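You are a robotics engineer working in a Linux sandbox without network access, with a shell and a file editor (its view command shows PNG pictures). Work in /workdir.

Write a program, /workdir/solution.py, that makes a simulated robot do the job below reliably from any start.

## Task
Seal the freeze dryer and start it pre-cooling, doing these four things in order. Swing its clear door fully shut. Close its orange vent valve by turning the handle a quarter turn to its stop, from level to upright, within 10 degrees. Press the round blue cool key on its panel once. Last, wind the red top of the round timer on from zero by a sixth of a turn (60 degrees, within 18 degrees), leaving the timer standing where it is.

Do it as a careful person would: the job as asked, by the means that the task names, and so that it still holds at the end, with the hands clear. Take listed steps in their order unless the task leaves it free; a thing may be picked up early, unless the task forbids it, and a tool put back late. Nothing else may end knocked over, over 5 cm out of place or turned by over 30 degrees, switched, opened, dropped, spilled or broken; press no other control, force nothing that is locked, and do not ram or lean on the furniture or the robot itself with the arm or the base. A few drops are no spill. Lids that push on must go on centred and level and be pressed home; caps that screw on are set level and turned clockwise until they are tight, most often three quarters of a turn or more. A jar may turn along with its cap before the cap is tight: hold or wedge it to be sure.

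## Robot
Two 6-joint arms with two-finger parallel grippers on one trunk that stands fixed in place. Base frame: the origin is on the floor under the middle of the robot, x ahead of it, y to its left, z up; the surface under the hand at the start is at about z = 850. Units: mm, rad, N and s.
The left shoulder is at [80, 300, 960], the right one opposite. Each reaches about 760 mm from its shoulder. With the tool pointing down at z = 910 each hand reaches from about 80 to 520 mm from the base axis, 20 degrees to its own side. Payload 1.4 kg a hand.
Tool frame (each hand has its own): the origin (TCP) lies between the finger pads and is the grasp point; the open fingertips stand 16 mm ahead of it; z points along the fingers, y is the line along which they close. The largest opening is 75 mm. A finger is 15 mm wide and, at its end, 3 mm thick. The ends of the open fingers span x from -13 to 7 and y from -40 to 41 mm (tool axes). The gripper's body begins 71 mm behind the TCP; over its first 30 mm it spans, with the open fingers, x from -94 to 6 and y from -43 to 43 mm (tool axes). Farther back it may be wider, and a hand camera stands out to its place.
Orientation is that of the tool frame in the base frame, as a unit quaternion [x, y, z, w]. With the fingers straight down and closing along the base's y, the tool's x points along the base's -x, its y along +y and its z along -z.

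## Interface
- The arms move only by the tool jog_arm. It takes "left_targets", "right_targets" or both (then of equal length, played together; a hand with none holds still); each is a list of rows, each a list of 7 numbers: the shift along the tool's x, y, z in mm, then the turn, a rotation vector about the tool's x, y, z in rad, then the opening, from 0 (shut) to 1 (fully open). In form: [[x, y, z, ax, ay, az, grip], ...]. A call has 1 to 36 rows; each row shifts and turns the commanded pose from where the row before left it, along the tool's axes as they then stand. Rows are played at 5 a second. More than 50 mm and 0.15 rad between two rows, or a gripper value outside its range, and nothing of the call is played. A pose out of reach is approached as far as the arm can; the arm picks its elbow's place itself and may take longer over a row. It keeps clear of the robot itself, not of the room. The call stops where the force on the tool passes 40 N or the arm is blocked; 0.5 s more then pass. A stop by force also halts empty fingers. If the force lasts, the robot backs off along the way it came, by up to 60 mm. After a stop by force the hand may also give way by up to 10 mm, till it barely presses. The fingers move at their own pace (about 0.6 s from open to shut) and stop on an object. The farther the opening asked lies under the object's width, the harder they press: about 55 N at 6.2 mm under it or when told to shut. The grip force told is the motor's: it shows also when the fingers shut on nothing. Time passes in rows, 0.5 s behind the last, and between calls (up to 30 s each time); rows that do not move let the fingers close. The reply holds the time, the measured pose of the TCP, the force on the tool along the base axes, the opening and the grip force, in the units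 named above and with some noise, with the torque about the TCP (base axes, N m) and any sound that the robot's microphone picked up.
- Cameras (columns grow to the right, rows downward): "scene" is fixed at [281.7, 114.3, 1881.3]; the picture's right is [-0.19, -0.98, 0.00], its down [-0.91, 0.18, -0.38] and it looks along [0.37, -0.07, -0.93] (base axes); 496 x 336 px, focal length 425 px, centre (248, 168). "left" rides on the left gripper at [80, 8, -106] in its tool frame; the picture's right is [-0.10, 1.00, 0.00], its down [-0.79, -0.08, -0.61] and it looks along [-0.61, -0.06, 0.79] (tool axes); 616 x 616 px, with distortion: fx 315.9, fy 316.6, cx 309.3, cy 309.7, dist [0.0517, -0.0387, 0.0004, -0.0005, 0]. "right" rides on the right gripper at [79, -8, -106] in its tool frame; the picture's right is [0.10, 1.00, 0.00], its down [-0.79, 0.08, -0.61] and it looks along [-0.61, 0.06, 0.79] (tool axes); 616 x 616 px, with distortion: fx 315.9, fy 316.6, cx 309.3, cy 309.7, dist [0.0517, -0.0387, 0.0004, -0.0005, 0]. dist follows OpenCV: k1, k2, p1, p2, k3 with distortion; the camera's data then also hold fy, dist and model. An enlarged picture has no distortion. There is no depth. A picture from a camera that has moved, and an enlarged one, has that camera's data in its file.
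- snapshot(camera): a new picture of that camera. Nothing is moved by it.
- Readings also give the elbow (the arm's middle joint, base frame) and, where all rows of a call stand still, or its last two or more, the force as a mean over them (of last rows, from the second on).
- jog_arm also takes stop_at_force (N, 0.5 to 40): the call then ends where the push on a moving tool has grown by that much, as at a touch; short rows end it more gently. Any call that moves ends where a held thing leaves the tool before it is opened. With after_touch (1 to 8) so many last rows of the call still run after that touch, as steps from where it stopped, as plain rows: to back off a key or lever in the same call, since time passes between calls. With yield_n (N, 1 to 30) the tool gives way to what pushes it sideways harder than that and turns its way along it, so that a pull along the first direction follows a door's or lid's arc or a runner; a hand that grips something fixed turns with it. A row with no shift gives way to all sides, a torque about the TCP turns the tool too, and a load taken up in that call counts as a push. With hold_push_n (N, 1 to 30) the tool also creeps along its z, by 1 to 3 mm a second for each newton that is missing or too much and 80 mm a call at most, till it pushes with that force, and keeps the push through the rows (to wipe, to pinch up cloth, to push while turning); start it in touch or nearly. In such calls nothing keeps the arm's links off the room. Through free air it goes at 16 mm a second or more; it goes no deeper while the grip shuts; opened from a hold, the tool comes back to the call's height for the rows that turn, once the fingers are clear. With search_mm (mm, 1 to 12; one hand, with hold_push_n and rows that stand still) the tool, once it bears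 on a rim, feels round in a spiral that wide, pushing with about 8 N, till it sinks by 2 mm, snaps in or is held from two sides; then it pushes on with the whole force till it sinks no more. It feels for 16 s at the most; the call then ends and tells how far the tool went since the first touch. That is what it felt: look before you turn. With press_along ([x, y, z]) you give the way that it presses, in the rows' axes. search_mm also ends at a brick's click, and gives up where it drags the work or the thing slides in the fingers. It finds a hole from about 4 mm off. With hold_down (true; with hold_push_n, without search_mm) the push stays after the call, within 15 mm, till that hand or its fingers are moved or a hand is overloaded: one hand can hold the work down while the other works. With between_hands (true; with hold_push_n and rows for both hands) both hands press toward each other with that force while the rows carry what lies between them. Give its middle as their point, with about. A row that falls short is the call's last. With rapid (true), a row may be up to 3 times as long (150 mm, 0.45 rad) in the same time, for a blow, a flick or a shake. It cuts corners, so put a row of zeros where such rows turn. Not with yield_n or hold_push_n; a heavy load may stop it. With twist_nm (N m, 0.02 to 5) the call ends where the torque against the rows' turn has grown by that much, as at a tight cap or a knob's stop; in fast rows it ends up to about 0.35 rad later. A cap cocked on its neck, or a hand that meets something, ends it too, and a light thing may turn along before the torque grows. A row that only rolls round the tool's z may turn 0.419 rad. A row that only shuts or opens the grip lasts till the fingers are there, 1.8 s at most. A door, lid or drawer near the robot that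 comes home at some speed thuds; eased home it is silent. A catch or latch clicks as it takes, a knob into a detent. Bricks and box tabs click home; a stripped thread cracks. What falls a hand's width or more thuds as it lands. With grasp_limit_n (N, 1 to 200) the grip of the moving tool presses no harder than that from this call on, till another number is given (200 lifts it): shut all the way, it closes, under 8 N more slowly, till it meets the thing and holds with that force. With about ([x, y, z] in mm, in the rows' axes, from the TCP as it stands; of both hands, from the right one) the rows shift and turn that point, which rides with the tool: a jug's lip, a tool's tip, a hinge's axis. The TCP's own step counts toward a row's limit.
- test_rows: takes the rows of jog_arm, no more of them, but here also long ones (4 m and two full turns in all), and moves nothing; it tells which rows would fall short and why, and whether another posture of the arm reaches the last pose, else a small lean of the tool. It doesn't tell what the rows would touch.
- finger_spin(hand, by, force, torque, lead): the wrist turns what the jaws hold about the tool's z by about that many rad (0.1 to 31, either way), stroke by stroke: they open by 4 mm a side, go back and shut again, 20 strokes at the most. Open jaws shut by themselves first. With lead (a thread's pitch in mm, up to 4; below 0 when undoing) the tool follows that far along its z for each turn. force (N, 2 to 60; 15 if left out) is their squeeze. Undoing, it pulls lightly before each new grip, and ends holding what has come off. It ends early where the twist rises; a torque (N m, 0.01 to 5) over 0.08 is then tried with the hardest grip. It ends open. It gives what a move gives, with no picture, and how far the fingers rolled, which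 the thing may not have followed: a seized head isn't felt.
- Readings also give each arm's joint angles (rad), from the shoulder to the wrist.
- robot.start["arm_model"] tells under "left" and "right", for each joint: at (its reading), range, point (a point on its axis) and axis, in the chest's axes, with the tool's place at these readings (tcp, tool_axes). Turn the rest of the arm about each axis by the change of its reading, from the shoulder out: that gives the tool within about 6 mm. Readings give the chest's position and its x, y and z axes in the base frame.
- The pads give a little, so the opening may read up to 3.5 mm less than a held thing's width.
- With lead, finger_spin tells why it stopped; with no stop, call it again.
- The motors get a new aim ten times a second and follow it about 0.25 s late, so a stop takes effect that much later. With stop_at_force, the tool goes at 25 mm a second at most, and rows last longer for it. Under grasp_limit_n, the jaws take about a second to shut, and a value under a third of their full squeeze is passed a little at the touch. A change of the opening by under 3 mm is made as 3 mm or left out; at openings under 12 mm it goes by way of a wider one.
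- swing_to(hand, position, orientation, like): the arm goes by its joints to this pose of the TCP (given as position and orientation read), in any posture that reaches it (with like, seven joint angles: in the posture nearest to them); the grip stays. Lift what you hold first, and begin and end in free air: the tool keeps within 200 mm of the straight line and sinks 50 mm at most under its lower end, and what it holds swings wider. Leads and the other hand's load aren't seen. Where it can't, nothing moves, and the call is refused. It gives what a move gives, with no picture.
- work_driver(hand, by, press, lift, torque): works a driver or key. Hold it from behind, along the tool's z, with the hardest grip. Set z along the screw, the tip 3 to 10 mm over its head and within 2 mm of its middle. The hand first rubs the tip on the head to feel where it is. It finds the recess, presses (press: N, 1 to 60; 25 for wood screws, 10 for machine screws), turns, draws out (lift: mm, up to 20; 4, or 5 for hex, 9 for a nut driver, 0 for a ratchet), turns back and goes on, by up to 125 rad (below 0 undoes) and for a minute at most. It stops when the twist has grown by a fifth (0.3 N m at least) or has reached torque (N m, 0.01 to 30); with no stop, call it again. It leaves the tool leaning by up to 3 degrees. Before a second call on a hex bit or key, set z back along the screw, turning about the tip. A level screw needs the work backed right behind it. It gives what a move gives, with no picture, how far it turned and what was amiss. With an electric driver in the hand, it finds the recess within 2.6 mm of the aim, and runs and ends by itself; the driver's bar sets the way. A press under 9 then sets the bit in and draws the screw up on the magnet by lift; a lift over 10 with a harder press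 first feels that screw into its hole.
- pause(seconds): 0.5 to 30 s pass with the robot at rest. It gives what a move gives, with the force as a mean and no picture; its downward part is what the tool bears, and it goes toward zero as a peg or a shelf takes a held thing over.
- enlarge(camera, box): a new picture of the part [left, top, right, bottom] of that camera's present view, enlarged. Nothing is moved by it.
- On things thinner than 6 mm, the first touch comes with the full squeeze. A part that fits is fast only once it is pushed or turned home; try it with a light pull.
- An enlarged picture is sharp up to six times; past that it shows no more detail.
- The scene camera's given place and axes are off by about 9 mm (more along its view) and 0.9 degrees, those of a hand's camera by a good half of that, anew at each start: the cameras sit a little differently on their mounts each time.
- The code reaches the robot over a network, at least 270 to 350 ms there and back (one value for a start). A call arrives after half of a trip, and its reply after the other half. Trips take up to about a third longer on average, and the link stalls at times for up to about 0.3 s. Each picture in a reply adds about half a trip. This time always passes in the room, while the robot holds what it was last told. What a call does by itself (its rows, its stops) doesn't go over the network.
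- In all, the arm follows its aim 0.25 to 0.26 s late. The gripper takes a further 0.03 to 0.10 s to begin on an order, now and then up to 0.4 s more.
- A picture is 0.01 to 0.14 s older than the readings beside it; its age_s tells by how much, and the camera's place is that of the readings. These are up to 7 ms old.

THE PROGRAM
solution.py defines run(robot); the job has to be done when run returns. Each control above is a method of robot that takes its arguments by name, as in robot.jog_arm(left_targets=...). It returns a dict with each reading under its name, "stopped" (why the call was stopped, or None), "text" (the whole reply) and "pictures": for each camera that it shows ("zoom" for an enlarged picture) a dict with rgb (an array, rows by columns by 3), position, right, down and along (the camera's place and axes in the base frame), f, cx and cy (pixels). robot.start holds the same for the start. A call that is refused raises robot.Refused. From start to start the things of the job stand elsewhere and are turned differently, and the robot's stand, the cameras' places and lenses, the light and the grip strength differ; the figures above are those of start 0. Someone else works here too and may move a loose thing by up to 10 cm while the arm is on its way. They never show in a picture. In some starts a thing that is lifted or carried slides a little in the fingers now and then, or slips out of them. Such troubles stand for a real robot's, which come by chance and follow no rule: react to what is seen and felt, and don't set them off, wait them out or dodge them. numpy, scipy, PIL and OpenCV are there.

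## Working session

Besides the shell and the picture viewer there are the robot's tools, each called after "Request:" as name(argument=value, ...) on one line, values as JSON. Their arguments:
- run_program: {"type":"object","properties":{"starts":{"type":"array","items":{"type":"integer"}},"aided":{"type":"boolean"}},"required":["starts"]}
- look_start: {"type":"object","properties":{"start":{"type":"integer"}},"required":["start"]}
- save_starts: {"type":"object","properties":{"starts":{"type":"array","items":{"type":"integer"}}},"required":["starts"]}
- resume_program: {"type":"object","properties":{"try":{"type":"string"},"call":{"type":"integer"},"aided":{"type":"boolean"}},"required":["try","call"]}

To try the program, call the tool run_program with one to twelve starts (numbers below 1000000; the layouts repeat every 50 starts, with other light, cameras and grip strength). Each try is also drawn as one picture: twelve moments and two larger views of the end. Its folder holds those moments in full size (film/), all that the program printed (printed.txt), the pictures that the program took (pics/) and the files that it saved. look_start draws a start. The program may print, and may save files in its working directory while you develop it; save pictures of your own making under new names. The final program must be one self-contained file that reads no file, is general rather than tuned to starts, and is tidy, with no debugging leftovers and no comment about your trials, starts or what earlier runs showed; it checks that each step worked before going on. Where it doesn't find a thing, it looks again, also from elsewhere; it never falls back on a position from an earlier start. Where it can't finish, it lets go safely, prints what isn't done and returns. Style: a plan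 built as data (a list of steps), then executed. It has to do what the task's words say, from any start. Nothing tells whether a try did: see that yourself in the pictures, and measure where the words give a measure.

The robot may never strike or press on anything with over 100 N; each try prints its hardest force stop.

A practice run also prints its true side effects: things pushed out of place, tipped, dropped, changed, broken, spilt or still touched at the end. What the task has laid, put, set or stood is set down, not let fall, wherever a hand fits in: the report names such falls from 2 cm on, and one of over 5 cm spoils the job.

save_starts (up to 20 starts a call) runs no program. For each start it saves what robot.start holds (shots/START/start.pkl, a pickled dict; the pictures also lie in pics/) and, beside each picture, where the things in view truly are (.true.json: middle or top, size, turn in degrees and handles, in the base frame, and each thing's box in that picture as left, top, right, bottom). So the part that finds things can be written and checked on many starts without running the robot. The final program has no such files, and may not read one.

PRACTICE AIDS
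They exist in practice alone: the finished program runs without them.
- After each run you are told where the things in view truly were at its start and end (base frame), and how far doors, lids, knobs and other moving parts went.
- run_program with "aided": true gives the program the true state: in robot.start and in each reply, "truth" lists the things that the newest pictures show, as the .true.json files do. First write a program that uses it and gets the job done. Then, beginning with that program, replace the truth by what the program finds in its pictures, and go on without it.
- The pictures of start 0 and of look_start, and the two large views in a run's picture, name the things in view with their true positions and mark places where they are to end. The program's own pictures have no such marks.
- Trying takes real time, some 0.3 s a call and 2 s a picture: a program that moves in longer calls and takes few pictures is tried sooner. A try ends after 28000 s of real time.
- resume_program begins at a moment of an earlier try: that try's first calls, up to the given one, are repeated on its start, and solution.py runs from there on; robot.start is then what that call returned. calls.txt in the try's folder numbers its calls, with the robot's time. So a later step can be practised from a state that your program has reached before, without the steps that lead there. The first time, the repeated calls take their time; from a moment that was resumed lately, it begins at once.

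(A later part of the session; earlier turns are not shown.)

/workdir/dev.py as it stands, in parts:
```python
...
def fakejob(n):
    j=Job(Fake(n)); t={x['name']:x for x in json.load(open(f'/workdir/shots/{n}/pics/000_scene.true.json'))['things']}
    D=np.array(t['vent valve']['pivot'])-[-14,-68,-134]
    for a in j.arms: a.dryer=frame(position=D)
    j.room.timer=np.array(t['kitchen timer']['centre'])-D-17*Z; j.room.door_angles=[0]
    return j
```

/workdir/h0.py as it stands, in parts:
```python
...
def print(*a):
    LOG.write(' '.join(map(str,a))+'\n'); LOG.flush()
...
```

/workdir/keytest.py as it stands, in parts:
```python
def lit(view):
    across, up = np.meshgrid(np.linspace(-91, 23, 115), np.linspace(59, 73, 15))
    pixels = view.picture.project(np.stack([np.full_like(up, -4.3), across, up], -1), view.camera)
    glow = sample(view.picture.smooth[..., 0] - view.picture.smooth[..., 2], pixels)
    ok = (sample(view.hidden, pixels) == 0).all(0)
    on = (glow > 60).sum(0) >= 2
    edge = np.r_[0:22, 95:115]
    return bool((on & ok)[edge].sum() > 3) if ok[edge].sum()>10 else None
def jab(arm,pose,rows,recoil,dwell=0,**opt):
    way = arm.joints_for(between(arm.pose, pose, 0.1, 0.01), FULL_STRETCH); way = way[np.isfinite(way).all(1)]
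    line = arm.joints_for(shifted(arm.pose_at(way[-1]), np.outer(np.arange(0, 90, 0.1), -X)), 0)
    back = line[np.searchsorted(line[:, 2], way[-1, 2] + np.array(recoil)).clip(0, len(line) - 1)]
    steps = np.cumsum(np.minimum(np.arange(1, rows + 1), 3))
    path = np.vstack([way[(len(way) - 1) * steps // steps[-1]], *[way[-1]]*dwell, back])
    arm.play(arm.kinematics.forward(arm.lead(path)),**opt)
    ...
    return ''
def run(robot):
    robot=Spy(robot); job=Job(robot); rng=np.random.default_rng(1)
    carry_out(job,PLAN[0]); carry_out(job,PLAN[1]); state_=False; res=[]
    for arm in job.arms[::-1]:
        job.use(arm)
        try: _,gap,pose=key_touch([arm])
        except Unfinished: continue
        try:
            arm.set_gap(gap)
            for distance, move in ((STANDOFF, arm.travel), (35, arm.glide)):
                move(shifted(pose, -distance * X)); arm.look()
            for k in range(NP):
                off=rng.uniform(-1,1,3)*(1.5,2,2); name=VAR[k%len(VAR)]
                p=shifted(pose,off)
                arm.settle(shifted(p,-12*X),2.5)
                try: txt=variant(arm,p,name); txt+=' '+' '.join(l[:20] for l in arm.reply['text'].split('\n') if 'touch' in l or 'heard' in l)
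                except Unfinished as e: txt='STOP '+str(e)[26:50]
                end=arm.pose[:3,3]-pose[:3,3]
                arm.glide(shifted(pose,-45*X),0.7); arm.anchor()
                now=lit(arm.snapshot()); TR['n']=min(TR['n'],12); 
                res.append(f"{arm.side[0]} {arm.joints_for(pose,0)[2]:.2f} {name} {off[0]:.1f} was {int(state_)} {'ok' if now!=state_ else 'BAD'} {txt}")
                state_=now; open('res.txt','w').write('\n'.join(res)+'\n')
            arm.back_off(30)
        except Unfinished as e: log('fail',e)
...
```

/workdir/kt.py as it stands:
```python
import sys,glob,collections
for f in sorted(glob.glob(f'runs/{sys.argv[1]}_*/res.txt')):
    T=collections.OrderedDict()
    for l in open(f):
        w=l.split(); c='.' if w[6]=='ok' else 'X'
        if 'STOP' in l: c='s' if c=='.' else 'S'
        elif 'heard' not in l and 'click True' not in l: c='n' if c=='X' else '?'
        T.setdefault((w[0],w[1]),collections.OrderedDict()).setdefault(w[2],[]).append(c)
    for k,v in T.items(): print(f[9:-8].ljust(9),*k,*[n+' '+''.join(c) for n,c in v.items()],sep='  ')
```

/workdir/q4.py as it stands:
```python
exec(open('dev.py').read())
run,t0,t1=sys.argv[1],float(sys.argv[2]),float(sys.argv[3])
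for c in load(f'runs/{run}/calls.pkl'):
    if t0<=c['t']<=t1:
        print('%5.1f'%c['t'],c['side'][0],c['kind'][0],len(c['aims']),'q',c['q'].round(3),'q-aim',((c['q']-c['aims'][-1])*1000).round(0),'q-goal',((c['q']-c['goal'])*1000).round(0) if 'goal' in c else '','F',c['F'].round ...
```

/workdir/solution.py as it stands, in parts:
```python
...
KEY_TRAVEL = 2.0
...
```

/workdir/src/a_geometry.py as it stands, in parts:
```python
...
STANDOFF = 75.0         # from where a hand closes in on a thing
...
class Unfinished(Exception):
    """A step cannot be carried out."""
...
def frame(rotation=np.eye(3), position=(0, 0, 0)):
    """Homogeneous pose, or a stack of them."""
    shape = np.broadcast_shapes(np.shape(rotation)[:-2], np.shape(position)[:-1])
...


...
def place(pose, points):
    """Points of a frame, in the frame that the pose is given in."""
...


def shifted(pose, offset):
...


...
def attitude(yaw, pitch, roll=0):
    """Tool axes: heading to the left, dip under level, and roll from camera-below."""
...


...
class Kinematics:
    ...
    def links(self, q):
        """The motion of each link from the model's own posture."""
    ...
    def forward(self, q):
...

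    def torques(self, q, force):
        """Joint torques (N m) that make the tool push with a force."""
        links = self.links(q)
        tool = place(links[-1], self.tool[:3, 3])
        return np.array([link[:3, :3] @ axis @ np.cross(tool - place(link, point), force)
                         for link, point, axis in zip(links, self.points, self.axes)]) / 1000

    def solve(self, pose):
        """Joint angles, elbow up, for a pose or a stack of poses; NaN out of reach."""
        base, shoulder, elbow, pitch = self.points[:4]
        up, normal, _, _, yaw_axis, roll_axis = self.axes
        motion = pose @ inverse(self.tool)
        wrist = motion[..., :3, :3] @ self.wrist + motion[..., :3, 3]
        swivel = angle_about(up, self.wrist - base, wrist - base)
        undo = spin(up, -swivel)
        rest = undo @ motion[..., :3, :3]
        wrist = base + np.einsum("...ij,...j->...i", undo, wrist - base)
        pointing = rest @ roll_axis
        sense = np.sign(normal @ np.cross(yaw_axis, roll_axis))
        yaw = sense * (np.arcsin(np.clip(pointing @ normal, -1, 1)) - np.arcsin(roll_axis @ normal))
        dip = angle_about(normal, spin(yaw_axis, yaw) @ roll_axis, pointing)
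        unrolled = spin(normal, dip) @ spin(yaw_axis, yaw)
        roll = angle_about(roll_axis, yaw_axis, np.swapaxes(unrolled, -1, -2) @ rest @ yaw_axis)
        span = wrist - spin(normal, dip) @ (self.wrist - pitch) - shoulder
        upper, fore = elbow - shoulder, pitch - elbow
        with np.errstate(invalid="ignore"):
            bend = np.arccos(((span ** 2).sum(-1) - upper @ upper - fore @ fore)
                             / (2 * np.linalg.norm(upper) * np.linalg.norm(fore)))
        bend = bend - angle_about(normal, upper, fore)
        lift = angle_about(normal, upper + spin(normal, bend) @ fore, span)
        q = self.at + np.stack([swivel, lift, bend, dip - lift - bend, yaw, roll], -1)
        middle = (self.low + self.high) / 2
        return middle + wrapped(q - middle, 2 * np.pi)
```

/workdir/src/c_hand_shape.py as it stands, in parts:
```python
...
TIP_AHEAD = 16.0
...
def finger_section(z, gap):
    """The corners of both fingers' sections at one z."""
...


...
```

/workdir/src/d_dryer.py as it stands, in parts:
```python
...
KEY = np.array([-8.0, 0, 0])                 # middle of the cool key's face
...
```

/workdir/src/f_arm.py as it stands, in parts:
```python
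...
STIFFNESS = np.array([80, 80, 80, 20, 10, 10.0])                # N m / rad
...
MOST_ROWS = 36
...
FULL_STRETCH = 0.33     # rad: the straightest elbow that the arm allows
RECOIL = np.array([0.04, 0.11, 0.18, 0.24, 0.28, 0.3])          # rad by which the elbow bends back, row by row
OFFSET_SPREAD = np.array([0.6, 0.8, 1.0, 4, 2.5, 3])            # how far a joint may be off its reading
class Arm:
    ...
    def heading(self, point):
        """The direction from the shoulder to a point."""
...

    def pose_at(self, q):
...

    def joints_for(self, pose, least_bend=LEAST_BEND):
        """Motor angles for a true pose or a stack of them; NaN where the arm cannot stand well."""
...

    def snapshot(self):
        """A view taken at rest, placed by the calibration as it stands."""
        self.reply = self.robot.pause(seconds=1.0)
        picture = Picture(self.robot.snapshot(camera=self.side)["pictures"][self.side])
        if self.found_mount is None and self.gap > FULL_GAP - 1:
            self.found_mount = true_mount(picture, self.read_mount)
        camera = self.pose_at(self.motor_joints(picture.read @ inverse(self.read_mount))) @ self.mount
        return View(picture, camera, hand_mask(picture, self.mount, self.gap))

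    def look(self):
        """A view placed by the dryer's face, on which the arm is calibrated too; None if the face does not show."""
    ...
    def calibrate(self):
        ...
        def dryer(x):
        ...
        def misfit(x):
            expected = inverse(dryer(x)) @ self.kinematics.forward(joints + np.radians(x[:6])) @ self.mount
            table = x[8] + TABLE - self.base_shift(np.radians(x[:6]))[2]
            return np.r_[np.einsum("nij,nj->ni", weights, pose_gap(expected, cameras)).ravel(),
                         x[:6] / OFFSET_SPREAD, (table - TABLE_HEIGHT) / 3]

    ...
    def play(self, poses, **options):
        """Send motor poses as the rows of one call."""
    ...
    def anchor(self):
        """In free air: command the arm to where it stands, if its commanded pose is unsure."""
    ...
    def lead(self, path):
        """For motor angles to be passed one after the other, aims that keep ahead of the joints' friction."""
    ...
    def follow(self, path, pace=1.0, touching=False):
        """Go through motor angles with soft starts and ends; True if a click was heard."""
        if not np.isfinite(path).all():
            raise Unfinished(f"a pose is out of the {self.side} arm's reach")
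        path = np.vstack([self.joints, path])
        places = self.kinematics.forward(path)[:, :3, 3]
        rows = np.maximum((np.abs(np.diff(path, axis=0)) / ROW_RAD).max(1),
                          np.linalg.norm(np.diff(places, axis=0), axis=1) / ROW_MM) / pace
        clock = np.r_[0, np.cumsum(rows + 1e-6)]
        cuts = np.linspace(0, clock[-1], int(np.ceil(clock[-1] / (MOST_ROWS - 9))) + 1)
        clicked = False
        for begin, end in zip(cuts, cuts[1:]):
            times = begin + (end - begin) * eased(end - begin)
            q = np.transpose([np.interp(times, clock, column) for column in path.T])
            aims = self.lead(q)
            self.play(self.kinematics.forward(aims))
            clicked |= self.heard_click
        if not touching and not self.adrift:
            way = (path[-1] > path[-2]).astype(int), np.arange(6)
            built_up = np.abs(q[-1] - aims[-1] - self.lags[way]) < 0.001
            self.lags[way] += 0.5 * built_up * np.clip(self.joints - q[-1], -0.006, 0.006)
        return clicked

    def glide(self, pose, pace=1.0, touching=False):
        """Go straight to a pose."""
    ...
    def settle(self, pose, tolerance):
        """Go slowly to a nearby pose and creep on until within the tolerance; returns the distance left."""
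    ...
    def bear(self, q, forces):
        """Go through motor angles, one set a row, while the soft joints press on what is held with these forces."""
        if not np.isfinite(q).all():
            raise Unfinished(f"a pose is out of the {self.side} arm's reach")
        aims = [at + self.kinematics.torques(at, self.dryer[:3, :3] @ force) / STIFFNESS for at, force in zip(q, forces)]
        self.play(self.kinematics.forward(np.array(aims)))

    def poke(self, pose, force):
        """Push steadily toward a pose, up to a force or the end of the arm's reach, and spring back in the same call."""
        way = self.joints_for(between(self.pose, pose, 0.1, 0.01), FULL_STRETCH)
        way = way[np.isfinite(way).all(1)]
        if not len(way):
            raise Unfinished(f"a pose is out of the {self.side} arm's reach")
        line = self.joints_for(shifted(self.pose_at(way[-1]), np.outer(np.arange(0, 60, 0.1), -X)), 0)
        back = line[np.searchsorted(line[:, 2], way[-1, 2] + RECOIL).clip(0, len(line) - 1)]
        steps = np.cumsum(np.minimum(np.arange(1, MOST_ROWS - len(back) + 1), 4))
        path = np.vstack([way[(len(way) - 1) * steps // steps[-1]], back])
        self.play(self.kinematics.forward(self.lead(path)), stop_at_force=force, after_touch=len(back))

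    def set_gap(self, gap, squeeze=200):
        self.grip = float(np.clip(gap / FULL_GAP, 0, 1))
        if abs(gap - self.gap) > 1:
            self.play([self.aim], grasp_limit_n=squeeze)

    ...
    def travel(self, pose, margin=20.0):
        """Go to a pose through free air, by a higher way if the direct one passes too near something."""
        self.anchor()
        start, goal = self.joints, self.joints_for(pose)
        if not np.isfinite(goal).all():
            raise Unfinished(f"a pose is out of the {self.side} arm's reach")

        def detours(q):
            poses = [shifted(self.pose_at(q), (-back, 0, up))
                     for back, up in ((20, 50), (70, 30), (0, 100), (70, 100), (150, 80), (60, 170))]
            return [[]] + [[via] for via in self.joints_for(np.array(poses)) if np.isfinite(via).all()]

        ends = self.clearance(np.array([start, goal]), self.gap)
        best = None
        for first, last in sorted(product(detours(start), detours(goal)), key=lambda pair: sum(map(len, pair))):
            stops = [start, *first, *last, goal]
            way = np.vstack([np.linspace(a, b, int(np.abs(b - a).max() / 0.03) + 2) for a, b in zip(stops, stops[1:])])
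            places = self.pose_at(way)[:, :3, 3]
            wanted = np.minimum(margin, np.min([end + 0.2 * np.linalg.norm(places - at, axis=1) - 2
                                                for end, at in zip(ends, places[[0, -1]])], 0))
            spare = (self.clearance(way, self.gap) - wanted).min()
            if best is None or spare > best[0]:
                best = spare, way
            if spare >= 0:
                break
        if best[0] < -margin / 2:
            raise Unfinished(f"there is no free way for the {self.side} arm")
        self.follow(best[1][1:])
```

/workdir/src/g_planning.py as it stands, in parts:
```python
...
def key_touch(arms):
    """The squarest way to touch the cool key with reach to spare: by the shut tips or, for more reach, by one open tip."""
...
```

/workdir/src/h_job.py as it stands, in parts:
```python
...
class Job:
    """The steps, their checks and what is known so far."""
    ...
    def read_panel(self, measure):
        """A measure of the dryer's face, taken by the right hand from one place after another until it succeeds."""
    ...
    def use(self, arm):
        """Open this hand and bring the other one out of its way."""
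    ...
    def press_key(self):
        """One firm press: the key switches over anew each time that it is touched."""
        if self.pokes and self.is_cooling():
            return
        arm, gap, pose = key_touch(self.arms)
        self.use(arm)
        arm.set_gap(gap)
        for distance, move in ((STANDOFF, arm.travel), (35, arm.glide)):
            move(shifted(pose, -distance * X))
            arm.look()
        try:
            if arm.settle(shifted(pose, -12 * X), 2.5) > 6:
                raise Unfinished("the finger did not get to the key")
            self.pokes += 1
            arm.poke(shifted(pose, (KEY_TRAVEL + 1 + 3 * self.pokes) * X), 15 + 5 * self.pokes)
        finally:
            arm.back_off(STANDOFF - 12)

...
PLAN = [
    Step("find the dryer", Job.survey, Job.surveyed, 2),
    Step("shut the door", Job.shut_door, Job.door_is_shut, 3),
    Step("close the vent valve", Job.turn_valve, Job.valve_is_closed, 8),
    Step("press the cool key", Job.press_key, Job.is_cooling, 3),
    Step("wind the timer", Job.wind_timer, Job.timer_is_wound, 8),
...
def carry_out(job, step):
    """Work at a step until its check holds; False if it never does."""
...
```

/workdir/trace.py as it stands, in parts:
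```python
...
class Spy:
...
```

Request:
run_program(starts=[5,7,12,17], aided=true)

```text
start 5: the program ran to its end; ended at 2214 s after 949 calls; force stops 16, the hardest at 56 N; side effects: none; picture: runs/030_start5/film.png
truly, at the start (base frame, mm): freeze dryer door middle [650.0, 279.0, 1030.0], turned to 40.0 degrees (shut 0.0, open 115.0); vent valve middle [724.0, 0.0, 928.0], turned to 90.0 degrees (shut 0.0, open 90.0); cool key middle [746.0, 68.0, 1062.0], slid to -0.0 (shut 0.0, open 2.0); dial middle [360.0, -122.0, 898.0], turned to 0.0 degrees (shut 0.0, open 355.0); kitchen timer middle [360.0, -122.0, 867.0], turned 60.0 degrees; freeze dryer power switch middle [743.0, 80.0, 920.0], turned to -11.0 degrees (shut 11.0, open -11.0)
truly, at the end (base frame, mm): freeze dryer door middle [736.0, 248.0, 1030.0], turned to 0.0 degrees (shut 0.0, open 115.0); vent valve middle [724.0, 0.0, 928.0], turned to 90.0 degrees (shut 0.0, open 90.0); cool key middle [746.0, 68.0, 1062.0], slid to -0.0 (shut 0.0, open 2.0); dial middle [360.0, -122.0, 898.0], turned to 0.0 degrees (shut 0.0, open 355.0); vacuum key middle [746.0, 6.0, 1062.0], slid to -0.0 (shut 0.0, open 2.0); freeze dryer power switch middle [743.0, 80.0, 920.0], turned to -11.0 degrees (shut 11.0, open -11.0); kitchen timer middle [360.0, -122.0, 867.0], turned 60.0 degrees; empty glass vial middle [880.0, -136.0, 874.0], turned -90.0 degrees; empty glass vial middle [880.0, -170.0, 874.0], turned -90.0 degrees; empty glass vial middle [920.0, -136.0, 874.0], turned -90.0 degrees; empty vial tray middle [900.0, -170.0, 861.0], turned -90.0 degrees; empty glass vial middle [880.0, -204.0, 874.0], turned -90.0 degrees; empty glass vial middle [920.0, -170.0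, 874.0], turned -90.0 degrees; empty glass vial middle [920.0, -204.0, 874.0], turned -90.0 degrees
truly, parts that move: freeze dryer door turns from 0 (shut) to 115 (open) degrees: 40 at the start, 0 to 40 on the way, 0 at the end; vent valve turns from 0 (shut) to 90 (open) degrees: 90 at the start, 90 to 90 on the way, 90 at the end; cool key slides from 0 (shut) to 2 (open) mm: -0 at the start, -0 to 1.5 on the way, -0 at the end; dial turns from 0 (shut) to 355 (open) degrees: 0 at the start, 0 to 0 on the way, 0 at the end; freeze dryer power switch turns from 11 (shut) to -11 (open) degrees: -11 at the start, -11 to -11 on the way, -11 at the end; vacuum key slides from 0 (shut) to 2 (open) mm: -0 at the start, -0 to -0 on the way, -0 at the end

start 7: the program ran to its end; ended at 2248 s after 944 calls; force stops 2, the hardest at 40 N; side effects: none; picture: runs/030_start7/film.png
truly, at the start (base frame, mm): freeze dryer door middle [650.0, 179.0, 1030.0], turned to 40.0 degrees (shut 0.0, open 115.0); vent valve middle [724.0, -100.0, 928.0], turned to 90.0 degrees (shut 0.0, open 90.0); cool key middle [746.0, -32.0, 1062.0], slid to -0.0 (shut 0.0, open 2.0); dial middle [551.0, -157.0, 898.0], turned to 0.0 degrees (shut 0.0, open 355.0); kitchen timer middle [551.0, -157.0, 867.0], turned 162.0 degrees; vacuum key middle [746.0, -94.0, 1062.0], slid to -0.0 (shut 0.0, open 2.0); freeze dryer power switch middle [743.0, -20.0, 920.0], turned to -11.0 degrees (shut 11.0, open -11.0)
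truly, at the end (base frame, mm): freeze dryer door middle [736.0, 148.0, 1030.0], turned to 0.0 degrees (shut 0.0, open 115.0); vent valve middle [724.0, -100.0, 928.0], turned to 90.0 degrees (shut 0.0, open 90.0); cool key middle [746.0, -32.0, 1062.0], slid to -0.0 (shut 0.0, open 2.0); dial middle [551.0, -157.0, 898.0], turned to 0.0 degrees (shut 0.0, open 355.0); vacuum key middle [746.0, -94.0, 1062.0], slid to -0.0 (shut 0.0, open 2.0); freeze dryer power switch middle [743.0, -20.0, 920.0], turned to -11.0 degrees (shut 11.0, open -11.0); kitchen timer middle [551.0, -157.0, 867.0], turned 162.0 degrees; empty glass vial middle [880.0, -236.0, 874.0], turned -90.0 degrees; empty glass vial middle [880.0, -270.0, 874.0], turned -90.0 degrees; empty glass vial middle [920.0, -236.0, 874.0], turned -90.0 degrees; empty vial tray middle [900.0, -270.0, 861.0], turned -90.0 degrees; empty glass vial middle [880.0, -304.0, 874.0], turned -90.0 degrees; empty glass vial middle [920.0, -270.0, 874.0], turned -90.0 degrees; empty glass vial middle [920.0, -304.0, 874.0], turned -90.0 degrees
truly, parts that move: freeze dryer door turns from 0 (shut) to 115 (open) degrees: 40 at the start, 0 to 40 on the way, 0 at the end; vent valve turns from 0 (shut) to 90 (open) degrees: 90 at the start, 90 to 90 on the way, 90 at the end; cool key slides from 0 (shut) to 2 (open) mm: -0 at the start, -0 to 1.5 on the way, -0 at the end; dial turns from 0 (shut) to 355 (open) degrees: 0 at the start, 0 to 0 on the way, 0 at the end; vacuum key slides from 0 (shut) to 2 (open) mm: -0 at the start, -0 to -0 on the way, -0 at the end; freeze dryer power switch turns from 11 (shut) to -11 (open) degrees: -11 at the start, -11 to -11 on the way, -11 at the end; first manifold knob turns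 from 0 (shut) to 180 (open) degrees: 0 at the start, 0 to 0 on the way, 0 at the end

start 12: the program ran to its end; ended at 1276 s after 502 calls; force stops 41, the hardest at 60 N; side effects: none; picture: runs/030_start12/film.png
truly, at the start (base frame, mm): freeze dryer door middle [700.0, 179.0, 1030.0], turned to 40.0 degrees (shut 0.0, open 115.0); vent valve middle [775.0, -100.0, 928.0], turned to 90.0 degrees (shut 0.0, open 90.0); cool key middle [796.0, -32.0, 1062.0], slid to -0.0 (shut 0.0, open 2.0); dial middle [542.0, -46.0, 898.0], turned to 0.0 degrees (shut 0.0, open 355.0); kitchen timer middle [542.0, -46.0, 867.0], turned 58.0 degrees; left cupboard door middle [429.0, 264.0, 460.0], turned to 0.0 degrees (shut 0.0, open 108.0); right cupboard door middle [429.0, -164.0, 460.0], turned to 0.0 degrees (shut 0.0, open 108.0)
truly, at the end (base frame, mm): freeze dryer door middle [786.0, 148.0, 1030.0], turned to 0.0 degrees (shut 0.0, open 115.0); vent valve middle [775.0, -100.0, 928.0], turned to 90.0 degrees (shut 0.0, open 90.0); cool key middle [796.0, -32.0, 1062.0], slid to -0.0 (shut 0.0, open 2.0); dial middle [542.0, -46.0, 898.0], turned to 0.0 degrees (shut 0.0, open 355.0); kitchen timer middle [542.0, -46.0, 867.0], turned 58.0 degrees
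truly, parts that move: freeze dryer door turns from 0 (shut) to 115 (open) degrees: 40 at the start, 0 to 40 on the way, 0 at the end; vent valve turns from 0 (shut) to 90 (open) degrees: 90 at the start, 90 to 90 on the way, 90 at the end; cool key slides from 0 (shut) to 2 (open) mm: -0 at the start, -0 to 1.5 on the way, -0 at the end; dial turns from 0 (shut) to 355 (open) degrees: 0 at the start, 0 to 0 on the way, 0 at the end; left cupboard door turns from 0 (shut) to 108 (open) degrees: 0 at the start, 0 to 0 on the way, 0 at the end; right cupboard door turns from 0 (shut) to 108 (open) degrees: 0 at the start, 0 to 0 on the way, 0 at the end; vacuum key slides from 0 (shut) to 2 (open) mm: -0 at the start, -0 to -0 on the way, -0 at the end; freeze dryer power switch turns from 11 (shut) to -11 (open) degrees: -11 at the start, -11 to -11 on the way, -11 at the end

start 17: the program crashed; ended at 1377 s after 533 calls; force stops 25, the hardest at 58 N; side effects: none; picture: runs/030_start17/film.png
truly, at the start (base frame, mm): freeze dryer door middle [700.0, 179.0, 1030.0], turned to 40.0 degrees (shut 0.0, open 115.0); vent valve middle [775.0, -100.0, 928.0], turned to 90.0 degrees (shut 0.0, open 90.0); cool key middle [796.0, -32.0, 1062.0], slid to -0.0 (shut 0.0, open 2.0); dial middle [582.0, -214.0, 898.0], turned to 0.0 degrees (shut 0.0, open 355.0); kitchen timer middle [582.0, -214.0, 867.0], turned -59.0 degrees; left cupboard door middle [429.0, 264.0, 460.0], turned to 0.0 degrees (shut 0.0, open 108.0); right cupboard door middle [429.0, -164.0, 460.0], turned to 0.0 degrees (shut 0.0, open 108.0)
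truly, at the end (base frame, mm): freeze dryer door middle [786.0, 148.0, 1030.0], turned to 0.0 degrees (shut 0.0, open 115.0); vent valve middle [775.0, -100.0, 928.0], turned to 90.0 degrees (shut 0.0, open 90.0); cool key middle [796.0, -32.0, 1062.0], slid to -0.0 (shut 0.0, open 2.0); dial middle [582.0, -214.0, 898.0], turned to 0.0 degrees (shut 0.0, open 355.0); vacuum key middle [796.0, -94.0, 1062.0], slid to -0.0 (shut 0.0, open 2.0); freeze dryer power switch middle [793.0, -20.0, 920.0], turned to -11.0 degrees (shut 11.0, open -11.0); kitchen timer middle [582.0, -214.0, 867.0], turned -59.0 degrees; empty glass vial middle [930.0, -236.0, 874.0], turned -90.0 degrees; empty glass vial middle [970.0, -236.0, 874.0], turned -90.0 degrees; empty glass vial middle [930.0, -270.0, 874.0], turned -90.0 degrees; empty vial tray middle [950.0, -270.0, 861.0], turned -90.0 degrees; empty glass vial middle [970.0, -270.0, 874.0], turned -90.0 degrees; empty glass vial middle [930.0, -304.0, 874.0], turned -90.0 degrees; empty glass vial middle [970.0, -304.0, 874.0], turned -90.0 degrees; spray bottle trigger middle [1110.0, -263.0, 1075.0], turned to -0.0 degrees (shut 0.0, open 20.0); third manifold knob middle [810.0, 17.0, 1528.0], turned to 0.0 degrees (shut 0.0, open 180.0)
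truly, parts that move: freeze dryer door turns from 0 (shut) to 115 (open) degrees: 40 at the start, 0 to 40 on the way, 0 at the end; vent valve turns from 0 (shut) to 90 (open) degrees: 90 at the start, 90 to 90 on the way, 90 at the end; cool key slides from 0 (shut) to 2 (open) mm: -0 at the start, -0 to 1.6 on the way, -0 at the end; dial turns from 0 (shut) to 355 (open) degrees: 0 at the start, 0 to 0 on the way, 0 at the end; left cupboard door turns from 0 (shut) to 108 (open) degrees: 0 at the start, 0 to 0 on the way, 0 at the end; right cupboard door turns from 0 (shut) to 108 (open) degrees: 0 at the start, 0 to 0 on the way, 0 at the end; vacuum key slides from 0 (shut) to 2 (open) mm: -0 at the start, -0 to -0 on the way, -0 at the end; freeze dryer power switch turns from 11 (shut) to -11 (open) degrees: -11 at the start, -11 to -11 on the way, -11 at the end
  r = _umath_linalg.det(a, signature=signature)
Traceback (most recent call last):
  File "solution.py", line 1503, in run
    try: txt=variant(arm,p,name); txt+=' '+' '.join(l[:20] for l in arm.reply['text'].split('\n') if 'touch' in l or 'heard' in l)
             ~~~~~~~^^^^^^^^^^^^
  File "solution.py", line 1474, in variant
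    if name=='J6f': jab(arm,shifted(p,d*X),6,R2,1); return ''
                    ~~~^^^^^^^^^^^^^^^^^^^^^^^^^^^
  File "solution.py", line 1460, in jab
    way = arm.joints_for(between(arm.pose, pose, 0.1, 0.01), FULL_STRETCH); way = way[np.isfinite(way).all(1)]
                         ~~~~~~~^^^^^^^^^^^^^^^^^^^^^^^^^^^
  File "solution.py", line 112, in between
    shift, rotation = b[:3, 3] - a[:3, 3], log_rot(a[:3, :3].T @ b[:3, :3])
                                           ~~~~~~~^^^^^^^^^^^^^^^^^^^^^^^^^
  File "solution.py", line 58, in log_rot
    return Rotation.from_matrix(matrix).as_rotvec()
           ~~~~~~~~~~~~~~~~~~~~^^^^^^^^
  File "scipy/spatial/transform/_rotation.pyx", line 1159, in scipy.spatial.transform._rotation.Rotation.from_matrix
numpy.linalg.LinAlgError: SVD did not converge
```

```bash
cd /workdir && python3 kt.py 030; grep -h " S4 " runs/030_*/res.txt | cut -c1-62 | awk 'NR%2==0'; grep -h " S4 " runs/030_start12/res.txt | head -2
```

```text
start12    r  0.65  S1 ............  S2 .s.ss..s..s.  S3 s.sss..s...s  S4 ...........X  J6f sssSSSsssSSs  J4f sssSSsssssss
start17    r  0.63  S1 ............  S2 ........s...  S3 ..........s.  S4 ............  J6f s..ssssssss.  J4f sssssssSssss
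start17    l  nan  S1 n  S2 n  S3 n  S4 n
start5     r  0.64  S1 XX..XX......  S2 ...n.....X.X  S3 .s.X........  S4 ....XXXX..X.  J6f .s..ss.s....  J4f .sss.s.sssss
start5     l  1.09  S1 X...........  S2 ...X..X..X..  S3 .XX...X.....  S4 ............  J6f ............  J4f .s....S.....
start7     r  0.96  S1 ..X.X..X.X..  S2 ......XX.XX.  S3 .X.XX..X.XX.  S4 X.........X.  J6f ......X.....  J4f s.S.........
start7     l  0.74  S1 .X.....XX...  S2 .....X......  S3 .X..XX......  S4 ......XX..X.  J6f .X.X........  J4f ............
r 0.65 S4 -0.7 was 1 ok F 1 x 0.4 click True key 1.5 mid False
r 0.65 S4 0.7 was 1 ok F -10 x -0.7 click True key 1.5 mid Fal
r 0.65 S4 0.7 was 1 ok F -11 x -0.8 click True key 1.5 mid Fal
r 0.65 S4 0.8 was 0 ok F -9 x -0.8 click True key 1.5 mid True
r 0.65 S4 -0.4 was 0 ok F -7 x 0.4 click True key 1.5 mid True
r 0.65 S4 -0.6 was 0 BAD F -5 x 0.5 click True key 1.5 mid Fal
r 0.63 S4 -0.7 was 1 ok F -0 x 1.2 click True key 1.5 mid Fals
r 0.63 S4 0.7 was 1 ok F -16 x 1.1 click True key 1.5 mid Fals
r 0.63 S4 0.7 was 1 ok F -4 x -0.2 click True key 1.5 mid Fals
r 0.63 S4 0.8 was 1 ok F -6 x 0.6 click True key 1.5 mid False
r 0.63 S4 -0.4 was 0 ok F -3 x 1.3 click True key 1.5 mid True
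r 0.63 S4 -0.6 was 0 ok F -11 x 2.0 click True key 1.5 mid Tru
r 0.64 S4 -1.4 was 0 ok F -5 x 3.8 click True key 1.5 mid True
r 0.64 S4 0.0 was 1 ok F -8 x 2.2 click True key 1.5 mid False
r 0.64 S4 -0.8 was 0 BAD F -5 x 2.6 click True key 1.5 mid Fal
r 0.64 S4 -0.2 was 1 BAD F 2 x 0.5 click True key 0.7 mid True
r 0.64 S4 1.0 was 1 ok F -8 x 1.4 click True key 1.5 mid False
r 0.64 S4 0.3 was 0 BAD F -8 x 2.2 click True key 1.5 mid Fals
l 1.09 S4 0.7 was 1 ok F 3 x 0.7 click True key 1.5 mid False 
l 1.09 S4 1.2 was 1 ok F 2 x 0.3 click True key 1.5 mid False 
l 1.09 S4 0.8 was 0 ok F 3 x 0.5 click True key 1.3 mid True s
l 1.09 S4 -0.7 was 0 ok F 1 x 2.3 click True key 1.5 mid True 
l 1.09 S4 0.4 was 1 ok F 3 x 1.3 click True key 1.5 mid False 
l 1.09 S4 -0.8 was 0 ok F 3 x 2.3 click True key 1.5 mid True 
r 0.96 S4 -1.4 was 1 BAD F 4 x 3.8 click True key 1.2 mid True
r 0.96 S4 0.0 was 0 ok F 5 x 2.0 click True key 1.0 mid True s
r 0.96 S4 -0.8 was 0 ok F 2 x 3.1 click True key 1.3 mid True 
r 0.96 S4 -0.2 was 1 ok F 4 x 2.7 click True key 1.3 mid True 
r 0.96 S4 1.0 was 1 ok F 3 x 1.5 click True key 1.3 mid False 
r 0.96 S4 0.3 was 0 BAD F 4 x 2.1 click True key 1.3 mid False
l 0.74 S4 0.7 was 1 ok F 5 x 2.8 click True key 1.5 mid False 
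l 0.74 S4 1.2 was 0 ok F 2 x 2.5 click True key 1.4 mid True s
l 0.74 S4 0.8 was 0 ok F 6 x 2.8 click True key 1.5 mid True s
l 0.74 S4 -0.7 was 0 BAD F 6 x 4.3 click True key 1.5 mid Fals
l 0.74 S4 0.4 was 0 ok F 4 x 3.3 click True key 1.4 mid True s
l 0.74 S4 -0.8 was 0 BAD F 5 x 4.5 click True key 1.5 mid Fals
r 0.65 S4 -1.4 was 1 ok F -0 x 1.5 click True key 1.5 mid False stopped in row 8 (right hand): the force on the tool passed its limit at 40 N (the readings are from after the stop); the commanded pose is now the measured one 
r 0.65 S4 -0.7 was 1 ok F 1 x 0.4 click True key 1.5 mid False stopped in row 7 (right hand): the force on the tool changed by as much as was asked; the commanded pose now lies on the row's line, as far along as the tool got 
```

```bash
cd /workdir && cat > r10.py <<'E'
exec(open('dev.py').read())
def stiff(arm,q):
    J=np.array([arm.kinematics.torques(q,e) for e in np.eye(3)])  # N m per N
    C=J@np.diag(1/STIFFNESS)@J.T*1000
    return np.linalg.solve(C,X),np.linalg.inv(C)
for n,dx in ((12,0),(12,10),(12,20),(7,0),(5,0),(16,0)):
    j=fakejob(n)
    for a in j.arms: a.dryer=shifted(a.dryer,dx*X)
    arm,gap,pose=key_touch(j.arms); tip=frame(position=TIP_AHEAD*Z)
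    arm.kinematics.tool=arm.kinematics.tool@tip
    d=pose[:3,2]; print(n,dx,arm.side,gap,'yaw %.0f pitch %.0f'%(np.degrees(np.arctan2(d[1],d[0])),-np.degrees(np.arcsin(d[2]))),'heading %.0f'%arm.heading(KEY))
    sg=1 if arm.side=='right' else -1
    for pitch in (-9,-15):
      row=[]
      for yaw in (-10,0,6,12,20,28,34,40):
        q=arm.joints_for(frame(attitude(sg*yaw,pitch),KEY),0.2)
        if np.isfinite(q).all():
            F,K=stiff(arm,q); row.append('%3d: b%.2f k%4.1f %3.0f %3.0f'%(yaw,q[2],F[0],sg*np.degrees(np.arctan2(F[1],F[0])),np.degrees(np.arctan2(F[2],F[0]))))
      print('  ',pitch,' |'.join(row))
E
python3 r10.py
```

```text
12 0 right 0 yaw -3 pitch -3 heading 20
   -9  12: b0.47 k 8.6  17   5 | 20: b0.54 k14.4  20   4 | 28: b0.47 k 8.3  22   5
   -15   6: b0.42 k 5.8  15   6 | 12: b0.57 k12.8  17   6 | 20: b0.63 k32.9  20   6 | 28: b0.58 k12.5  23   6 | 34: b0.43 k 5.3  24   7
12 10 right 75.0 yaw 33 pitch -15 heading 20
   -9 
   -15  20: b0.31 k197.5  20   7
12 20 right 75.0 yaw 33 pitch -15 heading 20
   -9 
   -15 
7 0 right 0 yaw 0 pitch -3 heading 21
   -9 -10: b0.75 k 1.3  10   3 |  0: b0.98 k 2.1  13   3 |  6: b1.06 k 3.0  15   2 | 12: b1.11 k 4.2  18   2 | 20: b1.14 k 5.4  21   2 | 28: b1.12 k 4.5  23   2 | 34: b1.09 k 3.2  25   2 | 40: b1.02 k 2.1  27   3
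   -15 -10: b0.79 k 1.3  10   4 |  0: b1.02 k 2.3  13   4 |  6: b1.10 k 3.3  16   4 | 12: b1.15 k 4.8  18   4 | 20: b1.18 k 6.6  21   4 | 28: b1.16 k 5.3  23   4 | 34: b1.12 k 3.6  25   4 | 40: b1.06 k 2.3  27   5
5 0 left 0 yaw 0 pitch -3 heading -19
   -9 -10: b0.97 k 1.4   8   2 |  0: b1.13 k 2.4  11   2 |  6: b1.19 k 3.3  14   2 | 12: b1.23 k 4.3  16   2 | 20: b1.24 k 4.8  19   2 | 28: b1.21 k 3.6  22   2 | 34: b1.17 k 2.6  24   2 | 40: b1.10 k 1.8  25   2
   -15 -10: b1.00 k 1.5   8   4 |  0: b1.17 k 2.6  12   4 |  6: b1.23 k 3.7  14   4 | 12: b1.26 k 5.0  16   4 | 20: b1.28 k 5.6  19   4 | 28: b1.25 k 4.1  22   4 | 34: b1.20 k 2.8  24   4 | 40: b1.13 k 1.9  25   4
16 0 right 0 yaw 0 pitch -3 heading 18
   -9 -10: b1.03 k 1.5   7   2 |  0: b1.18 k 2.5  11   2 |  6: b1.23 k 3.4  13   2 | 12: b1.27 k 4.4  15   2 | 20: b1.27 k 4.6  18   2 | 28: b1.24 k 3.4  21   2 | 34: b1.20 k 2.4  23   2 | 40: b1.12 k 1.7  24   2
   -15 -10: b1.07 k 1.6   8   4 |  0: b1.22 k 2.7  11   4 |  6: b1.27 k 3.8  13   4 | 12: b1.30 k 5.0  15   4 | 20: b1.31 k 5.3  18   4 | 28: b1.28 k 3.8  21   4 | 34: b1.23 k 2.6  23   4 | 40: b1.16 k 1.8  24   4
```

```bash
cd /workdir && python3 - <<'E'
exec(open('dev.py').read())
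j=fakejob(12); arm,gap,pose=key_touch(j.arms); print(arm.dryer[:3,3],pose,arm.joints_for(pose,0),arm.joints_for(shifted(pose,9*X),0))
print(arm.kinematics.points,arm.kinematics.tool,arm.kinematics.wrist)
E
grep key_touch runs/030_start12/log.txt runs/030_start17/log.txt; grep "look v0[3-5]" runs/030_start12/log.txt; python3 q4.py 030_start12 100 125
```

```text
[ 800.  -32. 1062.] [[  0.05  -0.05   1.   -24.45]
 [  1.     0.    -0.05  -9.18]
 [ -0.     1.     0.05   0.27]
 [  0.     0.     0.     1.  ]] [ 0.39  1.19  0.65 -0.33  2.01  1.55] [ 0.38  1.3   0.44 -0.23  2.    1.55]
[[  60.1 -300.   918.9]
 [  80.1 -300.1  959.8]
 [ 198.9 -300.6 1195.5]
 [ 440.9 -301.8 1124.5]
 [ 480.6 -302.  1050.6]
 [ 441.1 -302.  1015.2]] [[  -1.     -0.      0.    397.3 ]
 [  -0.      1.     -0.01 -303.  ]
 [  -0.     -0.01   -1.    884.1 ]
 [   0.      0.      0.      1.  ]] [ 441.05 -301.75 1050.54]
runs/030_start12/log.txt:   76 key_touch (right 0 [-24.5  -9.2  -0.6]) 
runs/030_start12/log.txt: 1276 !! key_touch Unfinished('the cool key is out of reach')
runs/030_start17/log.txt:   75 key_touch (right 75.0 [-33.3 -15.7  31.2]) 
runs/030_start17/log.txt: 1285 key_touch (left 75.0 [-33.3  16.   31.8]) 
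   76 look v03 r 179 0.87 moved [ 0.5  1.6 -2.5 -0.4 -0.3 -1. ] D [ 799.1  -24.8 1062.5] [ 0.   0.2 -0.   0.4 -0.6  0.5]
   86 look v04 r 162 0.76 moved [-0.4  3.1 -2.9 -0.9  0.4 -0.3] D [ 801.6  -27.5 1061.4] [ 0.   0.8 -0.6  0.5 -0.4  0.4]
   86 look v05 r 134 0.72 moved [-0.4  4.9  0.7  0.2  1.1 -0.5] D [ 802.9  -32.5 1059.6] [ 0.   0.9 -0.6  0.5  0.1  0.4]
102.4 r p 29 q [ 0.4   1.11  0.87 -0.55  2.03  1.51] q-aim [  9. -44. 106. -60.  18.  -9.] q-goal  F [11.  4. -1.] a touch in row 12; it went on from row 25|heard: click
105.6 r f 12 q [ 0.42  0.95  1.15 -0.67  2.03  1.51] q-aim [ 2.  1. -5.  6. -1. -1.] q-goal [  4. -12.   2.  -5.   0.  -1.] F [ 7.  3. -1.] 
114.5 r f 23 q [ 0.39  1.13  0.83 -0.52  2.    1.51] q-aim [  2. -22.  24. -15.  -1.  -3.] q-goal [ -2.  -6.  15. -15.  -8.  -1.] F [-10.  -4.   0.] 
118.2 r p 22 q [ 0.4   1.1   0.85 -0.53  2.03  1.51] q-aim [ 11. -47.  98. -41.  26.  -6.] q-goal  F [ 8.  3. -1.] a touch in row 7; it went on from row 18|heard: click
121.4 r f 12 q [ 0.42  0.95  1.15 -0.67  2.04  1.51] q-aim [ 2.  2. -4.  5.  2. -0.] q-goal [  4. -11.   4.  -5.   2.  -1.] F [ 7.  2. -0.] 
```

```bash
cd /workdir && cat > r10.py <<'E'
exec(open('dev.py').read())
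def kx(arm,q,tip):
    def P(q): T=arm.kinematics.forward(q); return T[...,:3,3]+np.einsum('nij,nj->ni',T[...,:3,:3],tip)
    J=np.stack([(P(q+1e-4*e)-P(q))/1e-4 for e in np.eye(6)],-1)
    K=np.linalg.inv(J/STIFFNESS@np.swapaxes(J,1,2)/1000)
    return K[:,:,0]
for n,dx in ((12,-10),(12,0),(12,10),(12,20),(12,26)):
    j=fakejob(n); arm=j.right; arm.dryer=shifted(arm.dryer,dx*X)
    yaw,pitch,roll=np.array(list(product(range(-45,46,3),range(-39,16,3),(0,-90,90,45,-45)))).T; R=attitude(yaw,pitch,roll)
    for gap in (0,75):
        loc=np.vstack(finger_section(TIP_AHEAD,gap)); corners=loc@np.swapaxes(R,1,2); i=np.argmax(corners[...,0],1)
        poses=frame(R,KEY-4*Y-corners[np.arange(len(R)),i]); q=arm.joints_for(shifted(poses,2*X),0.3); ok=np.isfinite(q).all(1)
        if not ok.any(): continue
        F=kx(arm,q[ok],loc[i][ok]); b=q[ok,2]; s=[]
        for lo in (0.45,0.5,0.55,0.6,0.7,0.8):
            m=np.flatnonzero(b>lo)
            if len(m): k=m[np.argmin(F[m,0]+np.hypot(yaw,pitch)[ok][m]/30)]; s.append('b%.2f k%4.1f (%d %d %d) F%2.0f'%(b[k],F[k,0],yaw[ok][k],pitch[ok][k],roll[ok][k],np.degrees(np.arctan2(np.hypot(*F[k,1:]),F[k,0]))))
        print(dx,gap,' | '.join(s))
E
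python3 r10.py
```

```text
-10 0 b0.46 k 2.5 (-18 -6 90) F14 | b0.51 k 2.8 (15 -3 -90) F14 | b0.55 k 2.9 (15 -9 -90) F15 | b0.60 k 3.8 (-6 -9 45) F15 | b0.70 k 4.9 (21 -6 -90) F16 | b0.80 k10.7 (42 -9 -90) F23
-10 75 b0.45 k 2.1 (15 -6 -45) F13 | b0.50 k 2.3 (12 3 -90) F13 | b0.55 k 2.5 (18 -3 -45) F13 | b0.61 k 2.6 (18 -9 -45) F14 | b0.71 k 3.7 (-12 3 90) F15 | b0.80 k 6.4 (-9 -3 45) F17
0 0 b0.47 k 5.3 (21 -3 -90) F16 | b0.50 k 5.8 (-9 -3 90) F16 | b0.57 k 8.1 (-6 -3 90) F17 | b0.60 k 9.1 (-6 -6 90) F17
0 75 b0.47 k 3.5 (-18 -6 45) F15 | b0.52 k 4.2 (-12 3 90) F15 | b0.57 k 4.6 (-15 -6 45) F15 | b0.60 k 5.7 (-9 3 90) F16 | b0.70 k10.4 (45 -15 -45) F23
10 0 b0.46 k77.3 (33 -9 -90) F20
10 75 b0.48 k11.5 (-9 -6 45) F17 | b0.53 k18.6 (-6 -6 45) F18 | b0.56 k28.9 (36 -12 -45) F20
```

```bash
cd /workdir && python3 - <<'E'
s=open('src/a_geometry.py').read()
old=s[s.index("    def torques(self"):s.index("    def solve(self")]
new='''    def levers(self, q, point):
        """For each joint, how a point that rides with the tool moves as the joint turns, in m / rad."""
        return np.array([np.cross(link[:3, :3] @ axis, point - place(link, pivot))
                         for link, pivot, axis in zip(self.links(q), self.points, self.axes)]) / 1000

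'''
open('src/a_geometry.py','w').write(s.replace(old,new))
s=open('src/f_arm.py').read()
s=s.replace('''        aims = [at + self.kinematics.torques(at, self.dryer[:3, :3] @ force) / STIFFNESS for at, force in zip(q, forces)]
''','''        aims = [at + self.kinematics.levers(at, tool) @ self.dryer[:3, :3] @ force / STIFFNESS
                for at, tool, force in zip(q, self.kinematics.forward(q)[:, :3, 3], forces)]
''').replace('''        if not np.isfinite(q).all():
            raise Unfinished(f"a pose is out of the {self.side} arm's reach")
        aims = [at''','''        q = self.checked(q)
        aims = [at''')
old=s[s.index("    def poke(self"):s.index("    def set_gap")]
new='''    def poke(self, pose, point):
        """Press on a point that the tool touches in this pose, and spring back in the same call.

        A soft arm gives a quick, firm jab. A stretched one is too stiff for that: it feels its way in, up to a force.
        """
        levers = self.kinematics.levers(self.joints, place(self.dryer, point))
        stiffness = np.linalg.inv(levers.T / STIFFNESS @ levers)[0, 0] / 1000
        soft, deepest = stiffness < 3.5, 4 + 12 / stiffness
        depths = [-11, -9, -6, -2.5, 1, 4.5, deepest - 1, deepest, deepest] if soft else np.r_[-11:-4:2, -3.5, -2, -1:14:0.65]
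        way = self.joints_for(shifted(pose, np.outer(depths, X)), FULL_STRETCH)
        way = way[np.isfinite(way).all(1)][:MOST_ROWS - len(RECOIL)]
        if not len(way):
            raise Unfinished(f"a pose is out of the {self.side} arm's reach")
        line = self.joints_for(shifted(self.pose_at(way[-1]), np.outer(np.arange(0, 80, 0.1), -X)), 0)
        back = line[np.searchsorted(line[:, 2], way[-1, 2] + RECOIL).clip(0, len(line) - 1)]
        guard = {} if soft else dict(stop_at_force=POKE_FORCE, after_touch=len(back))
        self.play(self.kinematics.forward(self.lead(np.vstack([way, back]))), **guard)
        self.k=stiffness

'''
s=s.replace(old,new)
s=s.replace("RECOIL = np.array([0.04, 0.11, 0.18, 0.24, 0.28, 0.3])          # rad","POKE_FORCE = 20         # N\nRECOIL = np.array([0.11, 0.22, 0.31, 0.36, 0.38])               # rad")
s=s.replace('''        if not np.isfinite(path).all():
            raise Unfinished(f"a pose is out of the {self.side} arm's reach")
        path = np.vstack([self.joints, path])''','''        path = np.vstack([self.joints, self.checked(path)])''')
s=s.replace('''        start, goal = self.joints, self.joints_for(pose)
        if not np.isfinite(goal).all():
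            raise Unfinished(f"a pose is out of the {self.side} arm's reach")
''','''        start, goal = self.joints, self.checked(self.joints_for(pose))
''')
s=s.replace('''        way = way[np.isfinite(way).all(1)][:MOST_ROWS - len(RECOIL)]
        if not len(way):
            raise Unfinished(f"a pose is out of the {self.side} arm's reach")
''','''        way = self.checked(way[:max(1, np.isfinite(way).all(1).sum())])
''')
s=s.replace('''    def snapshot(self):''','''    def checked(self, q):
        if not np.isfinite(q).all():
            raise Unfinished(f"a pose is out of the {self.side} arm's reach")
        return np.array(q)

    def snapshot(self):''')
open('src/f_arm.py','w').write(s)
s=open('src/h_job.py').read()
s=s.replace("""            self.pokes += 1
            arm.poke(shifted(pose, (KEY_TRAVEL + 1 + 3 * self.pokes) * X), 15 + 5 * self.pokes)
""","""            self.pokes += 1
            arm.poke(shifted(pose, (self.pokes - 1) * X), KEY)
""")
open('src/h_job.py','w').write(s)
s=open('keytest.py').read()
a=s.index("def jab"); 
s=s[:a]+'''def run(robot):
    robot=Spy(robot); job=Job(robot); rng=np.random.default_rng(1)
    carry_out(job,PLAN[0]); carry_out(job,PLAN[1]); state_=False; res=[]
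    job.read_panel(valve_angle)
    arm,gap,pose=key_touch(job.arms); job.use(arm); arm.set_gap(gap)
    for distance, move in ((STANDOFF, arm.travel), (35, arm.glide)):
        move(shifted(pose, -distance * X)); arm.look()
    for k in range(NP):
        off=rng.uniform(-1,1,3)*(1,1.5,1.5); p=shifted(pose,off); txt=''
        try:
            arm.settle(shifted(p,-12*X),2.5)
            arm.poke(p,KEY); txt+=' '+' '.join(l[:20] for l in arm.reply['text'].split('\\n') if 'touch' in l or 'heard' in l)
        except Unfinished as e: txt='STOP '+str(e)[26:50]
        arm.glide(shifted(pose,-45*X),0.7); arm.anchor()
        now=lit(arm.snapshot()); TR['n']=min(TR['n'],12)
        res.append(f"{arm.side[0]} {arm.joints_for(pose,0)[2]:.2f} gap{gap:.0f}_D{arm.dryer[0,3]:.0f}_k{getattr(arm,'k',0):.0f} {off[0]:.1f} was {int(state_)} {'ok' if now!=state_ else 'BAD'} {txt}")
        state_=now; open('res.txt','w').write('\\n'.join(res)+'\\n')
NP=20
'''
open('keytest.py','w').write(s)
E
python3 -c "
import numpy as np; print(len(np.r_[-11:-4:2, -3.5, -2, -1:14:0.65]))"; grep -n KEY_TRAVEL src/*; cat src/[a-y]_*.py trace.py keytest.py > solution.py
```

```text
30
src/d_dryer.py:10:KEY_TRAVEL = 2.0
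```

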